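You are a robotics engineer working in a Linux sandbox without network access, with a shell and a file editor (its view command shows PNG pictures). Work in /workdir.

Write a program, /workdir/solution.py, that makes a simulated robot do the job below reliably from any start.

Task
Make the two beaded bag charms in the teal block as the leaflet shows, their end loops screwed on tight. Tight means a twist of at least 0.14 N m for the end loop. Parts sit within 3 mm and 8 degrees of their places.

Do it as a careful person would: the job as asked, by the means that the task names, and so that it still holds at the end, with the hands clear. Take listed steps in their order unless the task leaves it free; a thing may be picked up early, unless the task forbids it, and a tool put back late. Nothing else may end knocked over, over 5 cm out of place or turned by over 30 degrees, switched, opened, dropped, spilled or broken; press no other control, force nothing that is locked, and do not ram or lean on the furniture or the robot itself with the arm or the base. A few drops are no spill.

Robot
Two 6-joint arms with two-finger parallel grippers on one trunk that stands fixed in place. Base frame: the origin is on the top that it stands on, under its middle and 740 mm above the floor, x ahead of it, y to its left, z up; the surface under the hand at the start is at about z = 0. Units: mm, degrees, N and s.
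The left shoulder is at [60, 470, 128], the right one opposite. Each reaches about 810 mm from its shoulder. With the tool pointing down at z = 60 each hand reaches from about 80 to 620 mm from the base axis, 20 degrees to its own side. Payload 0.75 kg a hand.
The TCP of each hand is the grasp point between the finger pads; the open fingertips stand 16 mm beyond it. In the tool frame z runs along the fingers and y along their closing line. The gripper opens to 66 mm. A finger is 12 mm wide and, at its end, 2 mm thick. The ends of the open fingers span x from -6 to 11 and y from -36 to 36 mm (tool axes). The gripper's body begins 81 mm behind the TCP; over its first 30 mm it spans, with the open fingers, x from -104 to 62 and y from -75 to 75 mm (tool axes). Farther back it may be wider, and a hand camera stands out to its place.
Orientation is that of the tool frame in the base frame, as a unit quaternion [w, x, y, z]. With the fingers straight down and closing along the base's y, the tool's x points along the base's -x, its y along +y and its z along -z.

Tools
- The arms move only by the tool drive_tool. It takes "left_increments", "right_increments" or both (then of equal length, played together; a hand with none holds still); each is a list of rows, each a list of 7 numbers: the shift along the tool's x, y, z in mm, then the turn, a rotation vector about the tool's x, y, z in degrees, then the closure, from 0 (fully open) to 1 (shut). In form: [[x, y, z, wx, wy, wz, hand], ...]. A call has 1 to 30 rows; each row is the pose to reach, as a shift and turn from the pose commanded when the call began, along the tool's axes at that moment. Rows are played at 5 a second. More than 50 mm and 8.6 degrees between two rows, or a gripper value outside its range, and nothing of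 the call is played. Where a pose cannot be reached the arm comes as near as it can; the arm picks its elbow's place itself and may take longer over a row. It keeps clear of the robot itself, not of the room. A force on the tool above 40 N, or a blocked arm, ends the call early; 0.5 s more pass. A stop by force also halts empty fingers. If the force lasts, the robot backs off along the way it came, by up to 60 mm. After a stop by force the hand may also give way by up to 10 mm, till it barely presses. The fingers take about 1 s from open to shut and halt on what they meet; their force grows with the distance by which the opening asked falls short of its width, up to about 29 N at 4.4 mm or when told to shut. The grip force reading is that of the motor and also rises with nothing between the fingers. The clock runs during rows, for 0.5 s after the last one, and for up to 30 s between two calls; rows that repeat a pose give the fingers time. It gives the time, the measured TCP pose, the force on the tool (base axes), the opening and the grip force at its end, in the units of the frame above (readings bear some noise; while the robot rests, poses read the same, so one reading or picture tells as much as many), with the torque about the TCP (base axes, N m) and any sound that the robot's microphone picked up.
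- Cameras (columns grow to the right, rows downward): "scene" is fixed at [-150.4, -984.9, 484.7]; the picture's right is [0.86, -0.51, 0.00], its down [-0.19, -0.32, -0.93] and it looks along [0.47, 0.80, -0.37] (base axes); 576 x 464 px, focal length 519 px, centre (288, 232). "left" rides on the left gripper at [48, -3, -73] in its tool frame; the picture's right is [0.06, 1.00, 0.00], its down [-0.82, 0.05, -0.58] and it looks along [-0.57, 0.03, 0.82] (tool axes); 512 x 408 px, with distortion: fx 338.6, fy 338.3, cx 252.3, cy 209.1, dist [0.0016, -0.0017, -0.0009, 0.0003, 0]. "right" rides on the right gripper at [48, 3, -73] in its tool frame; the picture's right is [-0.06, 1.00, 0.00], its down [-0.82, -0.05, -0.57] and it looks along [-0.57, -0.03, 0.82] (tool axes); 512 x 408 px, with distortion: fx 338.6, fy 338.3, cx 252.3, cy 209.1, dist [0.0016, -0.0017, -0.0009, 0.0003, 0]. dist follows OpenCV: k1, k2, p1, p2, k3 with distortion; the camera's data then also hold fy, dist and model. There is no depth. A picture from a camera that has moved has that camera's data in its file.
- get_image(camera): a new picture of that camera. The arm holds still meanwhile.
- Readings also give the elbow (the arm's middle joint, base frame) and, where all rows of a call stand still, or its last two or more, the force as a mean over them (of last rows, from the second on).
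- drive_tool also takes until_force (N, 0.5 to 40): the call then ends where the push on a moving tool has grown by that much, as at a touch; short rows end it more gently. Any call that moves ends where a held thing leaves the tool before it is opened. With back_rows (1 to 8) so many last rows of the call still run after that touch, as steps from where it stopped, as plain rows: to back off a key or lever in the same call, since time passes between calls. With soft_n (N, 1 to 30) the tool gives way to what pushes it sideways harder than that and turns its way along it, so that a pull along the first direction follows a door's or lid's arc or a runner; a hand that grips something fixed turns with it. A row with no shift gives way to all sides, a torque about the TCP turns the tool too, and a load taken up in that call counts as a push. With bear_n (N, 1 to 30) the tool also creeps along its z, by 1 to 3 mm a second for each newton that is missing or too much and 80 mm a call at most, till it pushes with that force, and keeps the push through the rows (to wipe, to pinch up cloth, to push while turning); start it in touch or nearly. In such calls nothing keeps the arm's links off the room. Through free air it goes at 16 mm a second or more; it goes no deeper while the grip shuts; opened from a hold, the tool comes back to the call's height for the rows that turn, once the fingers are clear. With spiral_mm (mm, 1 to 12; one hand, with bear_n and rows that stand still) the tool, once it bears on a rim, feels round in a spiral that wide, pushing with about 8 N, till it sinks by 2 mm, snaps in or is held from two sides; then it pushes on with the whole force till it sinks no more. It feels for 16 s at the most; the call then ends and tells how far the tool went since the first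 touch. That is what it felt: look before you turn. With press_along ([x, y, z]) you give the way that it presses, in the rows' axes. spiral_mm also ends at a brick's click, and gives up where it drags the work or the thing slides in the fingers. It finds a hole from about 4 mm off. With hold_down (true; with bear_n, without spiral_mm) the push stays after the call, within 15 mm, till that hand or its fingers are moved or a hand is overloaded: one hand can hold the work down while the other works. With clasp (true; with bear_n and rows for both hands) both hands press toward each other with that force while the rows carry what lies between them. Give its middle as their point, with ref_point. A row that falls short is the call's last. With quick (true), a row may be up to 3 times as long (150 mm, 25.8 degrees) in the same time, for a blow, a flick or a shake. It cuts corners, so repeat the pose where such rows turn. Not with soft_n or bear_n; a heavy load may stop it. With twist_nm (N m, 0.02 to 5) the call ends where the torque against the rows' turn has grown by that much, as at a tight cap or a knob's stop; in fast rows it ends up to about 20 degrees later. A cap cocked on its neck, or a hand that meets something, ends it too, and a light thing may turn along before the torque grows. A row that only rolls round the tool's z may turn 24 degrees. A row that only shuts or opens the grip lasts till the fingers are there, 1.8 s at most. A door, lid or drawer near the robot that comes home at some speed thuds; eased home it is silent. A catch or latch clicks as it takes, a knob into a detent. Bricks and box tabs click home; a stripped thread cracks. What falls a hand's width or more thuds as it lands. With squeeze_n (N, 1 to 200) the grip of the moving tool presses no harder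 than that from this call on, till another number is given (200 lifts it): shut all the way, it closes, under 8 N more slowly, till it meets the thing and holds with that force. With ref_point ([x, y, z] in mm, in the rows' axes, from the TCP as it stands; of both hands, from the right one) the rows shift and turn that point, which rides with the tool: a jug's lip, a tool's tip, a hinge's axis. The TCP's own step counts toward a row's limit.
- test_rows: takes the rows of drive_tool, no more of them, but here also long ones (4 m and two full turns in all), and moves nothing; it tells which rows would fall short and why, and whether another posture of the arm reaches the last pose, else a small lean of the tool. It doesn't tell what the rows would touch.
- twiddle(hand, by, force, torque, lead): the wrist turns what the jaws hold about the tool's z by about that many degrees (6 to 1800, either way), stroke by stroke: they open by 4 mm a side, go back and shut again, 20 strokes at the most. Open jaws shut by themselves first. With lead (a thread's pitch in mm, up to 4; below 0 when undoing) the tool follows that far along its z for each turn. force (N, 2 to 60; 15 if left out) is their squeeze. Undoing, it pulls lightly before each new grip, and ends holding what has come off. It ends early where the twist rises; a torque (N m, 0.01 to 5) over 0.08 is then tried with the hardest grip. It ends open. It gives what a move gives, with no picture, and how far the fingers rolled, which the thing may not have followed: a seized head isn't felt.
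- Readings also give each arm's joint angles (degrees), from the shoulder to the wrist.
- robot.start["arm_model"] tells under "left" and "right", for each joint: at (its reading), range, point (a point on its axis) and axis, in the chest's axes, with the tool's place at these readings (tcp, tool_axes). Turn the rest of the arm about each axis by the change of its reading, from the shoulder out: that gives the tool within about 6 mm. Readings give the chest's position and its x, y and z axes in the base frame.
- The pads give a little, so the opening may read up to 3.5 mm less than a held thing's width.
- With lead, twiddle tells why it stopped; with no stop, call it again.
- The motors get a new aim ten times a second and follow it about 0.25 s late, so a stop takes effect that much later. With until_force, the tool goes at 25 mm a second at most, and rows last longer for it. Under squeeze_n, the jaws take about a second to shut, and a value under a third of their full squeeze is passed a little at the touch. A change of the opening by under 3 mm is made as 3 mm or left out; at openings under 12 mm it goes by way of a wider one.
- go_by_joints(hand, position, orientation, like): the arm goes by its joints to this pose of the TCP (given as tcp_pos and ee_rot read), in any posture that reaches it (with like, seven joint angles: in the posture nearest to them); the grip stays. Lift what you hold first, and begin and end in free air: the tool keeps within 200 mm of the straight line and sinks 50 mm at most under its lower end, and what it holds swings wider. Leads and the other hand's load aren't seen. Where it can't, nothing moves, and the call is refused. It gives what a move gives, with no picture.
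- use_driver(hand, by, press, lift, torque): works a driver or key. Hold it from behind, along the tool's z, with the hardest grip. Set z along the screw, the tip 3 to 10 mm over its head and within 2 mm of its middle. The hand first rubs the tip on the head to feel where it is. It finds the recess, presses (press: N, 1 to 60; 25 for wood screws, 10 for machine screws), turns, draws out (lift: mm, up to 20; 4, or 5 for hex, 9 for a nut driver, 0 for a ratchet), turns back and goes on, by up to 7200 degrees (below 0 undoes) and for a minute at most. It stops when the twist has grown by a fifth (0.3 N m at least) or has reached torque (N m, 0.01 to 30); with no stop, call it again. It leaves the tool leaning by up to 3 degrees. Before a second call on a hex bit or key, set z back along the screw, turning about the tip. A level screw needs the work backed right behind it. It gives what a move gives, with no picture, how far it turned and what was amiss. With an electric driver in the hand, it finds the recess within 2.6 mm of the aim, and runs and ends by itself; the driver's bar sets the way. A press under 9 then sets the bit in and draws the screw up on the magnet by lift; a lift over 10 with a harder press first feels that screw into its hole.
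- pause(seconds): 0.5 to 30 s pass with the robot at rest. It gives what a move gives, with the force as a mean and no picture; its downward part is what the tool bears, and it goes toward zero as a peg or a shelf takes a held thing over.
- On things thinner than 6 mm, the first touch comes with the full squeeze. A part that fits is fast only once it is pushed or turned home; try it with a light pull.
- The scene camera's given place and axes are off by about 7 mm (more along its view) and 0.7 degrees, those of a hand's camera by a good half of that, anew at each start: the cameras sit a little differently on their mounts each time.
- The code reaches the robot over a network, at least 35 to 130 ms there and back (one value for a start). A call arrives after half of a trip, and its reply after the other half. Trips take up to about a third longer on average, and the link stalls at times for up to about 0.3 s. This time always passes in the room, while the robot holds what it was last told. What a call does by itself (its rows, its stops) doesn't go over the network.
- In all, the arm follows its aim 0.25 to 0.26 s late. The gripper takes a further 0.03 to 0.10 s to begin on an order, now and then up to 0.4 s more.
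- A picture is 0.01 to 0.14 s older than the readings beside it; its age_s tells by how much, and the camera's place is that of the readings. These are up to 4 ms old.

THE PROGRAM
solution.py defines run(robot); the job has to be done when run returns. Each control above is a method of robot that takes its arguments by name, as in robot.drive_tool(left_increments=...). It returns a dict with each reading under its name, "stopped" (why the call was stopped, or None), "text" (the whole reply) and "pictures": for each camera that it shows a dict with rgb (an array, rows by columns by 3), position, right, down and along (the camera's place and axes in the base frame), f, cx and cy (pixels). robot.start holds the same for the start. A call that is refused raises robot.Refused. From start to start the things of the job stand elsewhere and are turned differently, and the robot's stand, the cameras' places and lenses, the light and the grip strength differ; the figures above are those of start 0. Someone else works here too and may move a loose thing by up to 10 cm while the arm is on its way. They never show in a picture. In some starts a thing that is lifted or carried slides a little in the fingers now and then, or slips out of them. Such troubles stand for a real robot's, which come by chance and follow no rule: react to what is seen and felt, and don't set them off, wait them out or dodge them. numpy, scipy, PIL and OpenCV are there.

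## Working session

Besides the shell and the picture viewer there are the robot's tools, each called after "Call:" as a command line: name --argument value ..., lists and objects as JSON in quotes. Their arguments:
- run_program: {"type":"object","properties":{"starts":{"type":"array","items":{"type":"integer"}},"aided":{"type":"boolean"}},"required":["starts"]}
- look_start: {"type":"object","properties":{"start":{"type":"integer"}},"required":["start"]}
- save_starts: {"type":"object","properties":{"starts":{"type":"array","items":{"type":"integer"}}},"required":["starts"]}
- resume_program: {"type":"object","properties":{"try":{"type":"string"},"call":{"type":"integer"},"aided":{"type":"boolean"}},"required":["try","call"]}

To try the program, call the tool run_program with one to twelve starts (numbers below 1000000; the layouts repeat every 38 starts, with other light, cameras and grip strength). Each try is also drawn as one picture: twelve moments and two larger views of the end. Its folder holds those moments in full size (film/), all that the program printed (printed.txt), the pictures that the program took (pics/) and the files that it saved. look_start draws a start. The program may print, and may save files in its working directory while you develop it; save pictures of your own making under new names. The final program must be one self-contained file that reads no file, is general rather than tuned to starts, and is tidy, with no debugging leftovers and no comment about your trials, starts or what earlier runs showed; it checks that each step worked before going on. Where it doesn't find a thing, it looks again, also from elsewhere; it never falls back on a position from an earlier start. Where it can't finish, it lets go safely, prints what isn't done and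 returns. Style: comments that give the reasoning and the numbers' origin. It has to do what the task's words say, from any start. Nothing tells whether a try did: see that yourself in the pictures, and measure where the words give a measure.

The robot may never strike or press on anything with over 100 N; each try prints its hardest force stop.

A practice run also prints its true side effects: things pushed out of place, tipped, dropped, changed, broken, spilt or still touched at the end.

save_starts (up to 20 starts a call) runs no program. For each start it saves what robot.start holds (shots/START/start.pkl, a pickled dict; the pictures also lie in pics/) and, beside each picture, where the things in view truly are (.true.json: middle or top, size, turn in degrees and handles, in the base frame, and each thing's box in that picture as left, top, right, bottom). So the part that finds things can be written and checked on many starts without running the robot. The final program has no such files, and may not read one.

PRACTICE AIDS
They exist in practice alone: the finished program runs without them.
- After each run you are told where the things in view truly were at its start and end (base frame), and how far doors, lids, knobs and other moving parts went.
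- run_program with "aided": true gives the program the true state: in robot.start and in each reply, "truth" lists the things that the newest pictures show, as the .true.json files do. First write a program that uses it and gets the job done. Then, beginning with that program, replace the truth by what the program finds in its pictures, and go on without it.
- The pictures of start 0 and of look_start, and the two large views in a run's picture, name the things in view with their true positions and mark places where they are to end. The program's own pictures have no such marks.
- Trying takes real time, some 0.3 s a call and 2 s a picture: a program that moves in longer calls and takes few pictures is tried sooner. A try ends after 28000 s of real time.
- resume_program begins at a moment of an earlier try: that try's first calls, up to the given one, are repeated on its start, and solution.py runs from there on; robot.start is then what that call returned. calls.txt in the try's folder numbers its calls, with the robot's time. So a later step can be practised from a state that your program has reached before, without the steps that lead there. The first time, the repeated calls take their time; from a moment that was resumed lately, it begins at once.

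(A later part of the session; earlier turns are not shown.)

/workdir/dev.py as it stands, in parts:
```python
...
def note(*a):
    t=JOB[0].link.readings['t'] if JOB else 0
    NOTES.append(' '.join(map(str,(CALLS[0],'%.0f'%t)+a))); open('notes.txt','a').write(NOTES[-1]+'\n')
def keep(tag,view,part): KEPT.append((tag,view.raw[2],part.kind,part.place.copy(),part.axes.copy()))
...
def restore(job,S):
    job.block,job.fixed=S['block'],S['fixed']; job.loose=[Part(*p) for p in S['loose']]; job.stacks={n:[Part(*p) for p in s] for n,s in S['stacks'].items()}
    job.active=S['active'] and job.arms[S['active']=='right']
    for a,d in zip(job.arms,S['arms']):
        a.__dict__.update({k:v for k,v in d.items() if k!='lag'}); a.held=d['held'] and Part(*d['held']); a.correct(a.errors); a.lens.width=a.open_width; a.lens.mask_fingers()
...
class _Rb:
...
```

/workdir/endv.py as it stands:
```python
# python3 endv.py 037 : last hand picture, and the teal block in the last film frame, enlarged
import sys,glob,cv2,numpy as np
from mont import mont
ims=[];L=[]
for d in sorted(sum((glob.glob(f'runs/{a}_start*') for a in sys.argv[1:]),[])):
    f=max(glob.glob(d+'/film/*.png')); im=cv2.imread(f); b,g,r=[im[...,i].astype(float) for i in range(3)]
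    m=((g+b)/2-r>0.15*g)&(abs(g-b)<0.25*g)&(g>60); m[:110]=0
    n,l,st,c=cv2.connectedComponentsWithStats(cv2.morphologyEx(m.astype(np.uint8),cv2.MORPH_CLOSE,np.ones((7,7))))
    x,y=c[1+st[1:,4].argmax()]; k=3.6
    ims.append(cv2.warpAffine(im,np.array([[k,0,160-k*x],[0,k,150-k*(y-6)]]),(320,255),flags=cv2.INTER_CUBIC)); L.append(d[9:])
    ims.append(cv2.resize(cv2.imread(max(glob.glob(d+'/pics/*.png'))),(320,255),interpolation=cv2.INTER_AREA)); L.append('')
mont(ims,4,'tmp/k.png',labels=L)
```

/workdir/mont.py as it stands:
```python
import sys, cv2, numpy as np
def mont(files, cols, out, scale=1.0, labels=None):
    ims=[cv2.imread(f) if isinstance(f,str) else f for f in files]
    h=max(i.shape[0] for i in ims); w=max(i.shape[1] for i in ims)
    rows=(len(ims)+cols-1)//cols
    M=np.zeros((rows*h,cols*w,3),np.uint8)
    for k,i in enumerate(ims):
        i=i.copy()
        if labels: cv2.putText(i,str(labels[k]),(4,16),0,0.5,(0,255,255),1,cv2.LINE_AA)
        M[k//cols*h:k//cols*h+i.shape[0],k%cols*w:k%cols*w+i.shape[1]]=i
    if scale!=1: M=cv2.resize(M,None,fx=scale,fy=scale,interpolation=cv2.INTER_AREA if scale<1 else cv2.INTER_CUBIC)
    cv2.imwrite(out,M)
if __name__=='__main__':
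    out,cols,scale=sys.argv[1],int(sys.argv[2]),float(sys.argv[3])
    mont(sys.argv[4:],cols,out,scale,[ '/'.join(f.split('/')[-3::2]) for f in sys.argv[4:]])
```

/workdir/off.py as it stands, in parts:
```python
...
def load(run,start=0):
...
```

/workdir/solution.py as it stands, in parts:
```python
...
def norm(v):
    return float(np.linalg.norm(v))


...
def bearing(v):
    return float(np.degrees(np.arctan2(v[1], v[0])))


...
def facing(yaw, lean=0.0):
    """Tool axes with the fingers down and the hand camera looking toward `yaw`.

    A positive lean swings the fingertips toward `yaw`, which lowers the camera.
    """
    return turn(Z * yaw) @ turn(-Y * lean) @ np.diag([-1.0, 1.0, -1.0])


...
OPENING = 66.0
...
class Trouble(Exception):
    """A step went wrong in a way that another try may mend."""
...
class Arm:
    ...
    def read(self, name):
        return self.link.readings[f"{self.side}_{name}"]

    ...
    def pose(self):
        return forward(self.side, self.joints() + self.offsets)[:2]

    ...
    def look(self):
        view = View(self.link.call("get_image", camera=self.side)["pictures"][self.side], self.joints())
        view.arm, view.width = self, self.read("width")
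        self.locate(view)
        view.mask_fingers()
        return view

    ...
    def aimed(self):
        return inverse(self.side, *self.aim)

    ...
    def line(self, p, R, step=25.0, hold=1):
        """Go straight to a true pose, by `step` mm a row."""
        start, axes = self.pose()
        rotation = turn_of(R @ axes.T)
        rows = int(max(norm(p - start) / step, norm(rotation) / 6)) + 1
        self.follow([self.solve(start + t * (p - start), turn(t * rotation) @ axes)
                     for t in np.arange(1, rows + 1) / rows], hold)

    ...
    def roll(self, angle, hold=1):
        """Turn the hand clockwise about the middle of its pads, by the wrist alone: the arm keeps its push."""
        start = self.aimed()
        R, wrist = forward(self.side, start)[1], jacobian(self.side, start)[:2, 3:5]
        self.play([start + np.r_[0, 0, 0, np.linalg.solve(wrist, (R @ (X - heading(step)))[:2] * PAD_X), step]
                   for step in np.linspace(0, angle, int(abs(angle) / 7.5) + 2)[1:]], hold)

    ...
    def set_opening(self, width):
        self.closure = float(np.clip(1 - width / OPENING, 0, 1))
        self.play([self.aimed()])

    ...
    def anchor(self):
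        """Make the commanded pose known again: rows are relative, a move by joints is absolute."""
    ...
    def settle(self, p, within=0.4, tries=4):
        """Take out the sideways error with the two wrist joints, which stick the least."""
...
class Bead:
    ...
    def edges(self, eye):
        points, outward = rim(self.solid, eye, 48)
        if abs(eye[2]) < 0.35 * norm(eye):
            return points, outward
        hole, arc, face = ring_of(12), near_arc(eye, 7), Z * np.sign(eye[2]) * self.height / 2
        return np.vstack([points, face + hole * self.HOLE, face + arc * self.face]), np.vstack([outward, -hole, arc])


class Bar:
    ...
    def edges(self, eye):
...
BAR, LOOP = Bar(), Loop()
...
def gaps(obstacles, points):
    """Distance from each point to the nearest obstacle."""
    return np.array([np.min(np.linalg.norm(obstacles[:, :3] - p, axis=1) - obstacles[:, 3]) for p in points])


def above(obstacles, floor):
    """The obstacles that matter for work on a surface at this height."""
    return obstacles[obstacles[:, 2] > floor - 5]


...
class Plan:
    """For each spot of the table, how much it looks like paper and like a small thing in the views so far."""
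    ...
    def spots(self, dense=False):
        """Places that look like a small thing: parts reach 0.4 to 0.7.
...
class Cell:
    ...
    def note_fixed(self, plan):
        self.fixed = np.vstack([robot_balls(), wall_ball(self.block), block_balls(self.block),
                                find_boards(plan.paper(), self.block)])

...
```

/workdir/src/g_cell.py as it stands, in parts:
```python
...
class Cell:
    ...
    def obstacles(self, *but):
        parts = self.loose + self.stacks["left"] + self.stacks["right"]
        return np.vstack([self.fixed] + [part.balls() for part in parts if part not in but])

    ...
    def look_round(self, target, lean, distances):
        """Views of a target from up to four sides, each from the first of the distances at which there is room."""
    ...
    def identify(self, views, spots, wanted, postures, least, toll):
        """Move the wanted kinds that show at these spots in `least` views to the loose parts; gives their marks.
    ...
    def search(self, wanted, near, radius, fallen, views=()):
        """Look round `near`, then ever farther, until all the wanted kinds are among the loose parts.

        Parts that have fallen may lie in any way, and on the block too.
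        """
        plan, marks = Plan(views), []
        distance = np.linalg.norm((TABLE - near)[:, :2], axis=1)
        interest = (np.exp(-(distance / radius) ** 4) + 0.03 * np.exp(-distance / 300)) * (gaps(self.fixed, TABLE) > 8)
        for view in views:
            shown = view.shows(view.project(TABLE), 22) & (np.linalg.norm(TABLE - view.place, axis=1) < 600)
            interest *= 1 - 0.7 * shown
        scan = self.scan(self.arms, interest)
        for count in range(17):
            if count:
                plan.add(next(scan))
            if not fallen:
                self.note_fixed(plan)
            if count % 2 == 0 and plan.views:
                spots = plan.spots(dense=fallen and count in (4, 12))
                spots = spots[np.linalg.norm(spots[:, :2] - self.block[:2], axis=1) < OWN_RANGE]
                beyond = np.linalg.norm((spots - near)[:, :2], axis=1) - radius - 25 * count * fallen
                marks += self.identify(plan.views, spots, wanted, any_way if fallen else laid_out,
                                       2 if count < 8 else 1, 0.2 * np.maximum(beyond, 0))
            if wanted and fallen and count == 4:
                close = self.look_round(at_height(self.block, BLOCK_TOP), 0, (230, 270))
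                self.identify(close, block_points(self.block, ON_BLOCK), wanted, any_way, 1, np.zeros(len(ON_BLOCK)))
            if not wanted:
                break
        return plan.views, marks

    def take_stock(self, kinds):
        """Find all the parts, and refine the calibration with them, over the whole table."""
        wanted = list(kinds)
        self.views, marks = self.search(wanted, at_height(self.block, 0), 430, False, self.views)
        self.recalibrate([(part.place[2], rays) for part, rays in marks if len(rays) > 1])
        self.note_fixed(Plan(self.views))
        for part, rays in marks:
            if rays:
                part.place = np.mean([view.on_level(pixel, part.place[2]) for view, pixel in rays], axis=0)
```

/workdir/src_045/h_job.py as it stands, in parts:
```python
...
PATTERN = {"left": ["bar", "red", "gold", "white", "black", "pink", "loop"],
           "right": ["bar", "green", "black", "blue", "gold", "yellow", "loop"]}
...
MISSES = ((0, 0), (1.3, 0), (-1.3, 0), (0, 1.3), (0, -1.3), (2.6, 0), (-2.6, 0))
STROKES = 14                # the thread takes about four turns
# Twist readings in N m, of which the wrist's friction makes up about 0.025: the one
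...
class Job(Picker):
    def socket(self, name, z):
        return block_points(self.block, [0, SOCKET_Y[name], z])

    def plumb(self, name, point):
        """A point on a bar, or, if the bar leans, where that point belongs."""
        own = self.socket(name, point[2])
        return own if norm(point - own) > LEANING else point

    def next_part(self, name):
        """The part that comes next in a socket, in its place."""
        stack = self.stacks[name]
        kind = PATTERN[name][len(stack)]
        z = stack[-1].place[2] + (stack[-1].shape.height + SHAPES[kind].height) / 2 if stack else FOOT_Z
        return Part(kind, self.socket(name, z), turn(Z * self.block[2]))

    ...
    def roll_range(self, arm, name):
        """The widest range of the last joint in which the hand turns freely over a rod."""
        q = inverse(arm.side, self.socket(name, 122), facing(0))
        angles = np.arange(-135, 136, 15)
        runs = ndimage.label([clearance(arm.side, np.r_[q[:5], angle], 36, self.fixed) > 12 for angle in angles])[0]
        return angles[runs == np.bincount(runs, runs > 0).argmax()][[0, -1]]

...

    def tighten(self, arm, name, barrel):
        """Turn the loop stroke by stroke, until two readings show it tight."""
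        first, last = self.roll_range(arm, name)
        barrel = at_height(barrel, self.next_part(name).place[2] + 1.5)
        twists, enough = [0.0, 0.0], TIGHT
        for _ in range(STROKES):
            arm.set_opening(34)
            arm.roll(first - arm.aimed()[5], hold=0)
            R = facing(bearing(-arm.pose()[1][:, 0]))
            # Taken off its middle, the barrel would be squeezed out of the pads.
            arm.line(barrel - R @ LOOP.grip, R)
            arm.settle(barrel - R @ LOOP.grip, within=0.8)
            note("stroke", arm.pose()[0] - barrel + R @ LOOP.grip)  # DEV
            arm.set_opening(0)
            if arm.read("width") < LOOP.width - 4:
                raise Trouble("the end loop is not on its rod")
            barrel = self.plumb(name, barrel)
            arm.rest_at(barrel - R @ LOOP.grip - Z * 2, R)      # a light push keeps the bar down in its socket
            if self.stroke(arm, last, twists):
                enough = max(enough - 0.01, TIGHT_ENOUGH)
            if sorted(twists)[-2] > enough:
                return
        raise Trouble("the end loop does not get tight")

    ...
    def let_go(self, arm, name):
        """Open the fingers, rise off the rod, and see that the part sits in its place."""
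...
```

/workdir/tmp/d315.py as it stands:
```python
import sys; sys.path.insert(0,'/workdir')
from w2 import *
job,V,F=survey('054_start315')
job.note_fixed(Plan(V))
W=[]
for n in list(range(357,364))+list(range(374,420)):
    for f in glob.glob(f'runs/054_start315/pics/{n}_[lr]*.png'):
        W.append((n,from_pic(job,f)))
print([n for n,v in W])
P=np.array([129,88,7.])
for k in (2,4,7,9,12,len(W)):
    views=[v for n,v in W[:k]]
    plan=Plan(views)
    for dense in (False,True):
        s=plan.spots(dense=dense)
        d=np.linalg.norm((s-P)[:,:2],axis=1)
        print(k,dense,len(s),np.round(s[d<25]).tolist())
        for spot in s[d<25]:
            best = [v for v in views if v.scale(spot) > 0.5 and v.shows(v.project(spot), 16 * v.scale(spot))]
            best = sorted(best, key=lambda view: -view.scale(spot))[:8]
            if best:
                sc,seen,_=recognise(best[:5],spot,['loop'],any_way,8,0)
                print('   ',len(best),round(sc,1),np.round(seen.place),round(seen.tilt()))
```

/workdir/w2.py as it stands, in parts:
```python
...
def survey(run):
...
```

```bash
cd /workdir; cat dev.py | head -70; cat build.sh; sed -n '/^class Link/,/def set_opening/p' src/c_arm.py; sed -n '/^class Cell/,/def obstacles/p' src/g_cell.py
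```

```text
# ---- dev helpers
import pickle, time, traceback, os
np.set_printoptions(precision=1, suppress=True, linewidth=200)
CALLS=[0]; KEPT=[]; NOTES=[]; JOB=[]; RAW={}; STATES={}; TRACE=[]
RESUME=None
_call=Link.call
def _logged(self,name,**a):
    r=_call(self,name,**a); CALLS[0]+=1
    if name=='get_image': RAW['last']=(r['pictures'][a['camera']],r.get('truth'),CALLS[0])
    else: TRACE.append((CALLS[0],name,{k:v for k,v in r.items() if k not in('pictures','text')},[(x.aim) for x in JOB[0].arms],[_p(x.held) for x in JOB[0].arms]))
    if 'sound' in r.get('text',''): note('SOUND',[l for l in r['text'].split('\n') if 'sound' in l])
    return r
Link.call=_logged
_look=Arm.look
def _look2(self):
    v=_look(self); v.raw=RAW['last']; pic=dict(v.raw[0]); pic['rgb']=cv2.imencode('.jpg',pic['rgb'],[cv2.IMWRITE_JPEG_QUALITY,97,cv2.IMWRITE_JPEG_SAMPLING_FACTOR,cv2.IMWRITE_JPEG_SAMPLING_FACTOR_444])[1]
    RAW.setdefault('all',[]).append(dict(picture=pic,truth=v.raw[1],call=v.raw[2],q=v.q,side=v.arm.side,width=v.width)); return v
Arm.look=_look2
def note(*a):
    t=JOB[0].link.readings['t'] if JOB else 0
    NOTES.append(' '.join(map(str,(CALLS[0],'%.0f'%t)+a))); open('notes.txt','a').write(NOTES[-1]+'\n')
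def keep(tag,view,part): KEPT.append((tag,view.raw[2],part.kind,part.place.copy(),part.axes.copy()))
def _p(p): return p and (p.kind,p.place.copy(),p.axes.copy())
def state(job):
    return dict(block=job.block,fixed=job.fixed,loose=[_p(p) for p in job.loose],stacks={n:[_p(p) for p in s] for n,s in job.stacks.items()},
      active=job.active and job.active.side,arms=[dict(errors=a.errors,aim=a.aim,closure=a.closure,held=_p(a.held),fingertips=a.fingertips,open_width=a.open_width,given_mount=a.given_mount) for a in job.arms])
def restore(job,S):
    job.block,job.fixed=S['block'],S['fixed']; job.loose=[Part(*p) for p in S['loose']]; job.stacks={n:[Part(*p) for p in s] for n,s in S['stacks'].items()}
    job.active=S['active'] and job.arms[S['active']=='right']
    for a,d in zip(job.arms,S['arms']):
        a.__dict__.update({k:v for k,v in d.items() if k!='lag'}); a.held=d['held'] and Part(*d['held']); a.correct(a.errors); a.lens.width=a.open_width; a.lens.mask_fingers()
_put=Job.put
LAYER={'left':0,'right':0}
def _put2(self,name):
    LAYER[name]+=1
    if len(self.stacks[name])>=LAYER[name] and RESUME and 'experiment' not in globals(): return
    STATES[CALLS[0]]=state(self); note('== PUT',self.next_part(name).kind,name); _put(self,name)
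Job.put=_put2
def save(job):
    views=RAW.get('all',[])
    pickle.dump(dict(views=views,kept=KEPT,errors=[a.errors for a in job.arms],block=job.block,start=RAW.get('start') or job.link.robot.start,states=STATES,trace=TRACE,end=state(job)),open('log.pkl','wb'))
class _Rb:
    def __init__(s,robot,start): s._r=robot; s.start=start; s.Refused=robot.Refused
    def __getattr__(s,n): return getattr(s._r,n)
def run(robot):
    if RESUME:
        D=pickle.load(open(f'/workdir/runs/{RESUME[0]}/log.pkl','rb')); RAW['start']=D['start']
        job=Job(_Rb(robot,D['start'])); job.link.readings=robot.start; restore(job,D['states'][RESUME[1]]); CALLS[0]=RESUME[1]
        job.survey=lambda:None; job.take_stock=lambda k:None
    else: job=Job(robot)
    JOB.append(job)
    try: globals().get("experiment",Job.make_charms)(job); print('done',CALLS[0])
    except Exception as e: note(traceback.format_exc()); print('FAILED',repr(e))
    finally:
        import resource; print('MB',resource.getrusage(resource.RUSAGE_SELF).ru_maxrss//1024,'troubles:',[n for n in NOTES if 'TROUBLE' in n]); save(job)
#!/bin/bash
# ./build.sh dev [RUN CALL [EXPERIMENT.py]] | ./build.sh final
if [ "$1" = final ]; then cat src/*.py | grep -v '# DEV$' > solution.py
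else cat src/*.py dev.py $4 > solution.py; [ -n "$2" ] && sed -i "s/^RESUME=None/RESUME=('$2',$3)/" solution.py; fi
python3 -m py_compile solution.py
class Link:
    """The robot, with its newest readings."""

    def __init__(self, robot):
        self.robot, self.readings = robot, robot.start

    def call(self, name, **arguments):
        reply = getattr(self.robot, name)(**arguments)
        if "left_tcp_pos" in reply:
            self.readings = reply
        return reply


class Arm:
    """One arm in true coordinates: its readings plus the calibrated joint offsets."""

    def __init__(self, link, side):
        self.link, self.side = link, side
        self.closure = 0.0
        self.held = None                            # the part in the fingers, in tool axes
        self.aim = self.read_pose()                 # the commanded pose, in the readings' terms
        self.lens = View(link.robot.start["pictures"][side])
        p, R = self.aim
        self.given_mount = R.T @ (self.lens.place - p), R.T @ self.lens.axes
        self.correct(np.zeros(12))
        self.open_width, self.fingertips = self.read("width"), None
        self.lens.arm, self.lens.width = self, self.open_width
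        self.lens.mask_fingers()

    def correct(self, errors):
        self.errors, self.offsets = errors, errors[:6]
        self.mount = self.given_mount[0] + errors[6:9], self.given_mount[1] @ turn(errors[9:])

    def read(self, name):
        return self.link.readings[f"{self.side}_{name}"]

    def read_pose(self):
        return np.array(self.read("tcp_pos"), float), from_quaternion(self.read("ee_rot"))

    def joints(self):
        """The read joint angles; the read pose gives them more finely than their own readings."""
        q = np.delete(self.read("joint angles"), 2) * MIRROR[self.side]
        p, R = self.read_pose()
        for _ in range(2):
            now, axes = forward(self.side, q)[:2]
            weights = np.repeat([1, 2.0], 3)
            J = jacobian(self.side, q) * weights[:, None]
            q = q + np.linalg.solve(J.T @ J + 0.5 * np.eye(6), J.T @ (np.r_[p - now, turn_of(R @ axes.T)] * weights))
        return q

    def pose(self):
        return forward(self.side, self.joints() + self.offsets)[:2]

    def solve(self, p, R):
        """The joint readings at which the tool truly has this pose."""
        return inverse(self.side, p, R) - self.offsets

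    def look(self):
        view = View(self.link.call("get_image", camera=self.side)["pictures"][self.side], self.joints())
        view.arm, view.width = self, self.read("width")
        self.locate(view)
        view.mask_fingers()
        return view

    def locate(self, view):
        view.tool = p, R = forward(self.side, view.q + self.offsets)[:2]
        view.place, view.axes = p + R @ self.mount[0], R @ self.mount[1]

    def play(self, path, hold=1):
        """Command a list of joint vectors, one a row unless a step is longer than a row may be."""
        poses = [self.aim]
        for before, q in zip([self.aimed(), *path], path):
            p, R = forward(self.side, q)[:2]
            pieces = int(max(norm(p - poses[-1][0]) / 45, norm(turn_of(poses[-1][1].T @ R)) / 7.8)) + 1
            poses += [forward(self.side, step)[:2] for step in np.linspace(before, q, pieces + 1)[1:]]
        poses = poses[1:] + poses[-1:] * hold
        while poses:
            p, R = self.aim
            rows = []
            for place, axes in poses[:30]:
                rotation = turn_of(R.T @ axes)
                if rows and norm(rotation) > 150:       # a rotation vector flips at half a turn
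                    break
                rows.append([*map(float, R.T @ (place - p)), *map(float, rotation), self.closure])
            try:
                stopped = self.link.call("drive_tool", **{f"{self.side}_increments": rows})["stopped"]
            except self.link.robot.Refused as refusal:
                stopped = str(refusal)
            self.aim, poses = poses[len(rows) - 1], poses[len(rows):]
            # Weight and friction alone leave the tool up to 36 mm and 3.5 degrees off its command.
            place, axes = self.read_pose()
            if stopped or norm(place - self.aim[0]) > 55 or norm(turn_of(axes.T @ self.aim[1])) > 8:
                self.anchor()
                raise Trouble(stopped or "the arm could not follow")

    def aimed(self):
        return inverse(self.side, *self.aim)

    def lag(self, q, way):
        """How far weight and friction leave the joints off their command, after they turned `way` (-1 to 1)."""
        _, R, places, axes = forward(self.side, q)
        hand = 50 * R[:, 2]
        forearm = hand + places[4] - places[2]
        whole = forearm + 1.43 * (places[2] - places[1])
        sag = GIVE * np.sum(axes * np.cross(Z, [whole, whole, forearm, hand, hand, hand]), 1)
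        return sag - way * (FRICTION + LOAD_FRICTION * np.abs(sag))

    def follow(self, path, hold=1):
        """Take the joints along a path, each commanded past its goal by its lag."""
        commands, before, run = [], self.joints(), np.zeros(6)
        for q in path:
            change = q - before
            run = np.where(run * change < 0, 0, run) + change       # the turn since the last reversal
            commands.append(q - self.lag(q, np.clip(12 * run, -1, 1)))
            before = q
        self.play(commands, hold)

    def glide(self, goal, hold=1):
        """Go to the joint vector `goal`, all joints in proportion."""
        start = self.joints()
        probes = [forward(self.side, q)[:2] for q in np.linspace(start, goal, 13)]
        rows = 12 * max(max(norm(b[0] - a[0]) / 32, norm(turn_of(a[1].T @ b[1])) / 7.2)
                        for a, b in zip(probes, probes[1:]))
        self.follow(np.linspace(start, goal, int(rows) + 2)[1:], hold)

    def line(self, p, R, step=25.0, hold=1):
        """Go straight to a true pose, by `step` mm a row."""
        start, axes = self.pose()
        rotation = turn_of(R @ axes.T)
        rows = int(max(norm(p - start) / step, norm(rotation) / 6)) + 1
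        self.follow([self.solve(start + t * (p - start), turn(t * rotation) @ axes)
                     for t in np.arange(1, rows + 1) / rows], hold)

    def lower(self, p, R, step):
        """Go down to a pose; gives the mm by which something has stopped the hand short of it.

        At long reach, friction alone may leave the hand 4 mm short. The force then
        reads under 4 N, and the rest of the way is asked for once more.
        """
        goal = p
        for _ in range(3):
            self.line(goal, R, step)
            short = self.pose()[0][2] - p[2]
            if short < 1.5 or self.read("contact_force")[2] > 6.5:
                break
            goal = goal - Z * short
        return short

    def rise(self, height):
        """Go straight up to this height, or as far as the joints allow."""
        p, R = self.pose()
        reached = itertools.takewhile(lambda z: slack(inverse(self.side, at_height(p, z), R)) > -3,
                                      np.linspace(p[2], max(height, p[2]), 12))
        self.line(at_height(p, max(reached, default=p[2])), R, hold=2)

    def rest_at(self, p, R):
        """Command a pose with no allowance for friction, as the joints creep on while the hand works."""
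        q = self.solve(p, R)
        self.play([q - self.lag(q, 0)], hold=0)

    def roll(self, angle, hold=1):
        """Turn the hand clockwise about the middle of its pads, by the wrist alone: the arm keeps its push."""
        start = self.aimed()
        R, wrist = forward(self.side, start)[1], jacobian(self.side, start)[:2, 3:5]
        self.play([start + np.r_[0, 0, 0, np.linalg.solve(wrist, (R @ (X - heading(step)))[:2] * PAD_X), step]
                   for step in np.linspace(0, angle, int(abs(angle) / 7.5) + 2)[1:]], hold)

    def twist(self):
        """The torque on the last joint in N m: the mean of its noisy reading and of what the joint's lag implies."""
        read = self.read("torque") @ -self.read_pose()[1][:, 2]
        return (read + ROLL_STIFFNESS * (self.aimed()[5] - self.joints()[5])) / 2

    def set_opening(self, width):
class Cell:
    """The two arms and what is known of their surroundings."""

    def __init__(self, robot):
        self.link = Link(robot)
        self.arms = [Arm(self.link, side) for side in SHOULDER]
        self.active = None                          # the arm that is not parked
        self.block, self.fixed = None, np.vstack([robot_balls(), wall_ball(None)])
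        self.loose, self.stacks = [], {name: [] for name in SOCKET_Y}
        self.views = []                             # those that the calibration rests on
        self.mistaken = []                          # places where a close look showed no part

    def obstacles(self, *but):
```

```bash
cd /workdir; cp -r src src_054; cp solution.py final_054.py
python3 - <<'E'
import re
p='src/h_job.py'; s=open(p).read()
old=s[s.index('            arm.set_opening(34)\n'):s.index('            barrel = self.plumb(name, barrel)\n            arm.rest_at')]
new='''            arm.set_opening(34)
            arm.roll(first - arm.aimed()[5], hold=0)
            R = facing(bearing(-arm.pose()[1][:, 0]))
            barrel = self.plumb(name, self.grip_barrel(arm, barrel, R))
'''
s=s.replace(old+'            barrel = self.plumb(name, barrel)\n',new)
s=s.replace('''    def tighten(self, arm, name, barrel):''','''    def grip_barrel(self, arm, barrel, R):
        """Shut the open fingers on a loop that sits on its rod; gives the place where they have found its barrel."""
        for shift in REGRIPS:
            # Taken off its middle, the barrel would be squeezed out of the pads.
            p = barrel + R @ (shift - LOOP.grip)
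            arm.line(p, R)
            arm.settle(p, within=0.8)
            arm.set_opening(0)
            note("barrel", shift, arm.pose()[0] - p, arm.read("width"), arm.read("contact_force"))  # DEV
            if arm.read("width") > LOOP.width - 4:
                return barrel + R @ shift
            arm.set_opening(34)
        raise Trouble("the end loop is not on its rod")

    def tighten(self, arm, name, barrel):''')
s=s.replace('''STROKES = 14 ''','''# Where fingers that have missed a loop's barrel shut next, in mm along the tool's axes: deeper, then beside it.
REGRIPS = np.array([[0, 0, 0], [0, 0, 2.5], [-3, 0, 2.5], [3, 0, 2.5]])
STROKES = 14 ''')
open(p,'w').write(s)
E
cat > tmp/ex337.py <<'E'

def run(robot):
    D=pickle.load(open('/workdir/tmp/s337.pkl','rb')); RAW['start']=D['start']
    job=Job(_Rb(robot,D['start'])); job.link.readings=robot.start; restore(job,D['state']); JOB.append(job)
    arm=job.active=job.arms[0]
    for n in PATTERN:
        for _ in range(6): job.stacks[n].append(job.next_part(n))
    arm.closure=1-36/OPENING
    try:
        arm.anchor()
        first,last=job.roll_range(arm,'left')
        barrel=job.socket('left',job.next_part('left').place[2]+1.5)
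        arm.set_opening(34); arm.roll(first-arm.aimed()[5],hold=0); R=facing(bearing(-arm.pose()[1][:,0]))
        p=barrel-R@LOOP.grip
        arm.line(p,R); arm.settle(p,within=0.8); note('at',first,last,arm.pose()[0]-p,arm.pose()[0],bearing(-R[:,0]),arm.read('contact_force')); arm.look()
        arm.set_opening(0); note('shut',arm.pose()[0]-p,arm.read('width')); arm.look()
        job.tighten(arm,'left',barrel); arm.look(); job.let_go(arm,'left')
    except Exception: note(traceback.format_exc())
    print('\n'.join(NOTES))
E
cat > tmp/mk337.py <<'E'
import sys; sys.path.insert(0,'/workdir')
from w2 import *
job,V,F=survey('054_start337'); job.note_fixed(Plan(V))
_p=lambda p:None
S=dict(block=job.block,fixed=job.fixed,loose=[],stacks={'left':[],'right':[]},active='left',arms=[dict(errors=a.errors,aim=a.aim,closure=a.closure,held=None,fingertips=a.fingertips,open_width=a.open_width,given_mount=a.given_mount) for a in job.arms])
pickle.dump(dict(state=S,start=pickle.load(open('shots/337/start.pkl','rb'))),open('tmp/s337.pkl','wb')); print([np.round(a.errors,1) for a in job.arms])
E
python3 tmp/mk337.py; cat src/*.py dev.py tmp/ex337.py > solution.py; python3 -m py_compile solution.py
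sed -i 's/print(k,dense,len(s),np.round(s\[d<25\]).tolist())/print(k,dense,len(s),np.round(s[d<25]).tolist(),flush=True)/; s/for k in (2,4,7,9,12,len(W))/for k in (2,4,7,9)/' tmp/d315.py; (timeout 200 python3 -u tmp/d315.py > tmp/d315.txt 2>&1 &)
```

```text
calibration [313.1  -42.32   0.15] 16 0 2.5403917805403036
calibration [313.09 -42.33   0.15] 16 0 2.5666154250888757
[array([ 0.8, -0.4, -0.2, -2.7, -0.6, -2.1, -2.6, -3.9,  3.3, -0.3,  0.2, -0.4]), array([ 0.4,  0.1, -0.4, -1.3,  0. , -0.3, -0.2, -0.7, -8. ,  0.2,  0.1, -0. ])]
```

Call:
resume_program --try "054_start337" --call 645

```text
start 337: the program ran to its end; ended at 1140 s after 77 calls; force stops 0; side effects: none; picture: runs/056_start337/film.png
truly, at the start (base frame, mm): charm bar middle [427.0, 46.0, 49.0], turned -72.0 degrees; flat bead middle [381.0, -258.0, 5.0], turned -126.0 degrees; long bead middle [414.0, 176.0, 10.0], turned -125.0 degrees; flat bead middle [346.0, -148.0, 5.0], turned -51.0 degrees; faceted bead middle [313.0, 191.0, 8.0], turned 40.0 degrees; charm bar middle [315.0, -207.0, 49.0], turned -78.0 degrees; faceted bead middle [406.0, -67.0, 8.0], turned 50.0 degrees; flat bead middle [301.0, 128.0, 5.0], turned -24.0 degrees; round bead middle [376.0, 26.0, 9.0], turned 101.0 degrees; flat bead middle [182.0, -9.0, 5.0], turned -132.0 degrees; long bead middle [223.0, -60.0, 10.0], turned 131.0 degrees; end loop middle [179.0, 46.0, 8.0], turned 71.0 degrees; end loop middle [283.0, -254.0, 8.0], turned 78.0 degrees; leaflet middle [607.0, -27.0, 133.0], turned -87.0 degrees; bead pattern card middle [477.0, -434.0, 133.0], turned -129.0 degrees
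truly, at the end (base frame, mm): charm bar middle [310.0, 2.0, 63.0], turned 178.0 degrees; round bead middle [310.0, 1.0, 43.0], turned -7.0 degrees; flat bead middle [310.0, -83.0, 80.0], turned -110.0 degrees; long bead middle [310.0, 1.0, 71.0], turned -148.0 degrees; flat bead middle [310.0, -83.0, 53.0], turned 7.0 degrees; faceted bead middle [310.0, 1.0, 97.0], turned 154.0 degrees; charm bar middle [310.0, -82.0, 63.0], turned -90.0 degrees; faceted bead middle [310.0, -82.0, 42.0], turned 67.0 degrees; flat bead middle [310.0, 2.0, 85.0], turned -45.0 degrees; round bead middle [310.0, -83.0, 67.0], turned 160.0 degrees; flat bead middle [310.0, 2.0, 56.0], turned 134.0 degrees; long bead middle [310.0, -83.0, 95.0], turned 83.0 degrees; end loop middle [311.0, 2.0, 121.0], turned -7.0 degrees; end loop middle [283.0, -254.0, 8.0], turned 78.0 degrees; leaflet middle [607.0, -27.0, 133.0], turned -87.0 degrees; bead pattern card middle [477.0, -434.0, 133.0], turned -129.0 degrees
6 1023 at -135 135 [ 0.1  0.6 -0. ] [314.    3.8 124. ] 75.70092814868065 [1.7, -2.8, 0.4]
8 1025 shut [ 0.5  0.1 -1.3] 15.3
13 1029 barrel [0. 0. 0.] [ 0.3  0.8 -0.2] 15.1 [-1.9, 5.0, 0.2]
24 1048 twists 0.05/15.1 0.05/15.1 0.03/15.1 0.05/15.1 0.07/15.1 0.04/15.1 0.04/15.1 0.05/15.3 0.07/15.3 0.05/15.3
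30 1061 barrel [0. 0. 0.] [ 0.1 -0.  -0.3] 15.1 [-4.3, 9.6, -0.1]
40 1078 twists 0.04/15.1 0.02/15.1 0.02/15.1 0.05/15.3 0.05/15.1 0.06/15.1 0.03/15.1 0.07/15.1 0.04/15.1
46 1091 barrel [0. 0. 0.] [-0.   0.2  0.3] 15.1 [-5.8, 10.2, 0.3]
56 1108 twists 0.06/15.0 0.05/15.0 0.04/15.0 0.07/15.0 0.04/15.0 0.04/14.8 0.05/14.8 0.07/14.8 0.03/14.8
62 1122 barrel [0. 0. 0.] [ 0.3  0.4 -0.3] 14.6 [-5.2, 10.4, 0.3]
72 1136 twists 0.01/14.3 0.05/14.3 0.03/14.3 0.03/14.3 0.07/14.1 0.17/14.1 0.19/14.1 0.24/14.3 0.29/14.3
77 1140 placed loop [0. 0. 0.] 40 [16.] 0.1
```

```bash
cd /workdir; cat tmp/d315.txt
```

```text
calibration [255.59  60.48   0.01] 15 0 3.2914880999172476
calibration [255.57  60.48   0.01] 15 0 3.279485025004223
[357, 359, 361, 363, 376, 378, 380, 382, 385, 389, 391, 393, 397, 400, 402, 404, 407, 409, 411, 413, 415, 418]
2 False 11 [[126.0, 88.0, 8.0]]
    2 8.7 [123.  85.   8.] 90
2 True 95 [[116.0, 76.0, 8.0], [116.0, 88.0, 8.0], [128.0, 76.0, 8.0], [128.0, 88.0, 8.0], [128.0, 100.0, 8.0], [140.0, 88.0, 8.0], [140.0, 100.0, 8.0]]
    2 -4.9 [104.  82.   8.] 90
    2 2.8 [126.  88.   6.] 0
    2 -1.5 [136.  91.   8.] 90
    2 8.6 [123.  85.   8.] 90
    2 7.6 [123.  86.   8.] 90
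    2 -8.3 [139.  86.   8.] 90
    2 -5.5 [135.  99.   6.] 0
4 False 12 [[126.0, 88.0, 8.0]]
    4 7.7 [123.  86.   8.] 90
4 True 108 [[116.0, 76.0, 8.0], [116.0, 88.0, 8.0], [128.0, 76.0, 8.0], [128.0, 88.0, 8.0], [128.0, 100.0, 8.0], [140.0, 88.0, 8.0], [140.0, 100.0, 8.0]]
    4 -6.0 [106.  75.   8.] 90
    4 -2.1 [111.  77.   8.] 90
    4 -1.1 [134.  91.   8.] 90
    4 7.5 [123.  86.   8.] 90
    4 7.8 [123.  86.   8.] 90
    4 -7.6 [137.  93.   6.] 0
    4 -8.2 [137.  95.   6.] 0
7 False 10 [[126.0, 88.0, 8.0]]
    6 5.2 [124.  86.   8.] 90
7 True 83 [[116.0, 76.0, 8.0], [116.0, 88.0, 8.0], [128.0, 76.0, 8.0], [128.0, 88.0, 8.0], [128.0, 100.0, 8.0], [140.0, 88.0, 8.0], [140.0, 100.0, 8.0]]
    6 -5.9 [127.  66.   8.] 90
    6 -5.5 [107.  77.   8.] 90
    5 -6.1 [137.  86.   8.] 90
    6 5.9 [123.  86.   8.] 90
    6 5.3 [123.  86.   8.] 90
    6 0.3 [132.  90.   6.] 0
    6 -6.7 [137.  94.   6.] 0
9 False 21 [[126.0, 88.0, 8.0]]
    6 5.2 [124.  86.   8.] 90
9 True 136 [[116.0, 76.0, 8.0], [116.0, 88.0, 8.0], [128.0, 76.0, 8.0], [128.0, 88.0, 8.0], [128.0, 100.0, 8.0], [140.0, 88.0, 8.0], [140.0, 100.0, 8.0]]
    6 -5.9 [127.  66.   8.] 90
    6 -5.5 [107.  77.   8.] 90
    5 -6.1 [137.  86.   8.] 90
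    6 5.9 [123.  86.   8.] 90
    6 5.3 [123.  86.   8.] 90
    6 0.3 [132.  90.   6.] 0
    6 -6.7 [137.  94.   6.] 0
```

```bash
cd /workdir; pkill -f d315.py; python3 - <<'E'
p='src/g_cell.py'; s=open(p).read()
old='''            if not wanted:
                break
        return plan.views, marks
'''
new='''            if not wanted:
                break
        if wanted and fallen:
            self.look_closer(plan.spots(), near, wanted)
        return plan.views, marks

    def look_closer(self, spots, near, wanted):
        """Look round the three unexplained spots next to `near`: from afar, a part may show too few edges."""
        unexplained = [spot for spot in spots if gaps(above(self.obstacles(), 0), [spot])[0] > 6]
        for spot in sorted(unexplained, key=lambda spot: norm(spot - near))[:3]:
            if wanted:
                self.identify(self.look_round(spot, 20, (150, 190, 240)), [spot], wanted, any_way, 1, [0])
'''
assert s.count(old)==1
open(p,'w').write(s.replace(old,new))
E
./build.sh final; diff final_054.py solution.py; python3 -c "import solution; print(solution.REGRIPS.shape)"; grep -c "DEV\|note(\|keep(" solution.py
```

```text
1352a1353,1354
>         if wanted and fallen:
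>             self.look_closer(plan.spots(), near, wanted)
1354a1357,1363
>     def look_closer(self, spots, near, wanted):
>         """Look round the three unexplained spots next to `near`: from afar, a part may show too few edges."""
>         unexplained = [spot for spot in spots if gaps(above(self.obstacles(), 0), [spot])[0] > 6]
>         for spot in sorted(unexplained, key=lambda spot: norm(spot - near))[:3]:
>             if wanted:
>                 self.identify(self.look_round(spot, 20, (150, 190, 240)), [spot], wanted, any_way, 1, [0])
> 
1705a1715,1716
> # Where fingers that have missed a loop's barrel shut next, in mm along the tool's axes: deeper, then beside it.
> REGRIPS = np.array([[0, 0, 0], [0, 0, 2.5], [-3, 0, 2.5], [3, 0, 2.5]])
1900a1912,1924
>     def grip_barrel(self, arm, barrel, R):
>         """Shut the open fingers on a loop that sits on its rod; gives the place where they have found its barrel."""
>         for shift in REGRIPS:
>             # Taken off its middle, the barrel would be squeezed out of the pads.
>             p = barrel + R @ (shift - LOOP.grip)
>             arm.line(p, R)
>             arm.settle(p, within=0.8)
>             arm.set_opening(0)
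>             if arm.read("width") > LOOP.width - 4:
>                 return barrel + R @ shift
>             arm.set_opening(34)
>         raise Trouble("the end loop is not on its rod")
> 
1910,1916c1934
<             # Taken off its middle, the barrel would be squeezed out of the pads.
<             arm.line(barrel - R @ LOOP.grip, R)
<             arm.settle(barrel - R @ LOOP.grip, within=0.8)
<             arm.set_opening(0)
<             if arm.read("width") < LOOP.width - 4:
<                 raise Trouble("the end loop is not on its rod")
<             barrel = self.plumb(name, barrel)
---
>             barrel = self.plumb(name, self.grip_barrel(arm, barrel, R))
(4, 3)
0
```

Call:
run_program --starts '[306,310]'

```text
start 306: the program ran to its end; ended at 894 s after 569 calls; force stops 0; side effects: none; picture: runs/057_start306/film.png
truly, at the start (base frame, mm): charm bar middle [380.0, 0.0, 49.0], turned -91.0 degrees; round bead middle [177.0, -35.0, 9.0], turned 167.0 degrees; flat bead middle [420.0, -83.0, 5.0], turned 148.0 degrees; long bead middle [438.0, 106.0, 10.0], turned 86.0 degrees; flat bead middle [215.0, -194.0, 5.0], turned 137.0 degrees; faceted bead middle [375.0, 131.0, 8.0], turned -124.0 degrees; charm bar middle [409.0, -148.0, 49.0], turned -119.0 degrees; faceted bead middle [208.0, -244.0, 8.0], turned -40.0 degrees; flat bead middle [439.0, 189.0, 5.0], turned -99.0 degrees; round bead middle [78.0, 91.0, 9.0], turned 174.0 degrees; flat bead middle [438.0, -36.0, 5.0], turned -82.0 degrees; long bead middle [227.0, -105.0, 10.0], turned 76.0 degrees; end loop middle [371.0, 210.0, 8.0], turned 119.0 degrees; end loop middle [157.0, -219.0, 8.0], turned 177.0 degrees; leaflet middle [600.0, 9.0,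 133.0], turned -93.0 degrees; bead pattern card middle [577.0, -367.0, 133.0], turned -96.0 degrees
truly, at the end (base frame, mm): charm bar middle [310.0, 2.0, 63.0], turned -92.0 degrees; round bead middle [310.0, 2.0, 43.0], turned 139.0 degrees; flat bead middle [311.0, -82.0, 80.0], turned 156.0 degrees; long bead middle [310.0, 2.0, 71.0], turned 48.0 degrees; flat bead middle [310.0, -82.0, 53.0], turned 142.0 degrees; faceted bead middle [310.0, 2.0, 97.0], turned 121.0 degrees; charm bar middle [310.0, -82.0, 63.0], turned -93.0 degrees; faceted bead middle [310.0, -83.0, 41.0], turned -49.0 degrees; flat bead middle [311.0, 2.0, 85.0], turned -162.0 degrees; round bead middle [311.0, -82.0, 67.0], turned 134.0 degrees; flat bead middle [310.0, 2.0, 56.0], turned -87.0 degrees; long bead middle [311.0, -82.0, 95.0], turned 49.0 degrees; end loop middle [311.0, 2.0, 121.0], turned -21.0 degrees; end loop middle [310.0, -83.0, 121.0], turned -96.0 degrees; bead pattern card middle [577.0, -367.0, 133.0], turned -96.0 degrees
Both charms stand in the block, with their end loops tight.

start 310: the program ran to its end; ended at 1047 s after 663 calls; force stops 0; side effects: none; picture: runs/057_start310/film.png
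truly, at the start (base frame, mm): charm bar middle [195.0, 28.0, 49.0], turned -117.0 degrees; round bead middle [112.0, 121.0, 9.0], turned 72.0 degrees; flat bead middle [288.0, -385.0, 5.0], turned -93.0 degrees; long bead middle [293.0, 101.0, 10.0], turned 28.0 degrees; flat bead middle [262.0, -270.0, 5.0], turned -149.0 degrees; faceted bead middle [179.0, 278.0, 8.0], turned -68.0 degrees; charm bar middle [331.0, -213.0, 49.0], turned -72.0 degrees; faceted bead middle [187.0, -241.0, 8.0], turned -163.0 degrees; flat bead middle [117.0, 55.0, 5.0], turned -42.0 degrees; round bead middle [222.0, 216.0, 9.0], turned 133.0 degrees; flat bead middle [125.0, -313.0, 5.0], turned 0.0 degrees; long bead middle [184.0, -399.0, 10.0], turned -123.0 degrees; end loop middle [141.0, -65.0, 8.0], turned 152.0 degrees; end loop middle [293.0, -339.0, 8.0], turned -3.0 degrees; bead pattern card middle [475.0, -376.0, 133.0], turned -91.0 degrees; leaflet middle [512.0, -32.0, 133.0], turned -76.0 degrees
truly, at the end (base frame, mm): charm bar middle [260.0, -48.0, 63.0], turned 178.0 degrees; round bead middle [260.0, -48.0, 43.0], turned 146.0 degrees; flat bead middle [260.0, -132.0, 80.0], turned -60.0 degrees; long bead middle [260.0, -48.0, 71.0], turned 101.0 degrees; flat bead middle [260.0, -132.0, 53.0], turned -135.0 degrees; faceted bead middle [260.0, -48.0, 97.0], turned -87.0 degrees; charm bar middle [260.0, -132.0, 63.0], turned -2.0 degrees; faceted bead middle [260.0, -132.0, 41.0], turned -165.0 degrees; flat bead middle [260.0, -48.0, 85.0], turned -117.0 degrees; round bead middle [260.0, -132.0, 67.0], turned 158.0 degrees; flat bead middle [260.0, -48.0, 56.0], turned -116.0 degrees; long bead middle [260.0, -132.0, 95.0], turned -10.0 degrees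; end loop middle [259.0, -49.0, 121.0], turned -157.0 degrees; end loop middle [260.0, -133.0, 121.0], turned -63.0 degrees; round stone middle [270.0, 505.0, 8.0], turned -90.0 degrees; oval stone middle [205.0, 510.0, 8.0], turned -65.0 degrees
Both charms stand in the block, with their end loops tight.
```

```bash
cd /workdir; cmp solution.py runs/057_start310/solution.py && echo same; timeout 20 python3 endv.py 057
```

```text
same
```

View /workdir/tmp/k.png

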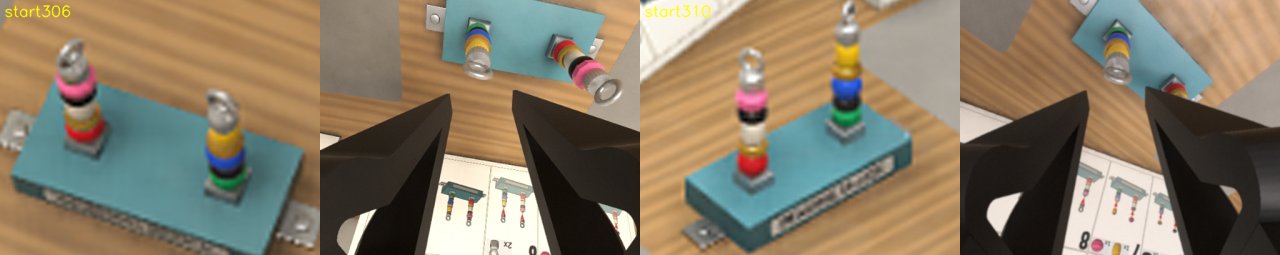

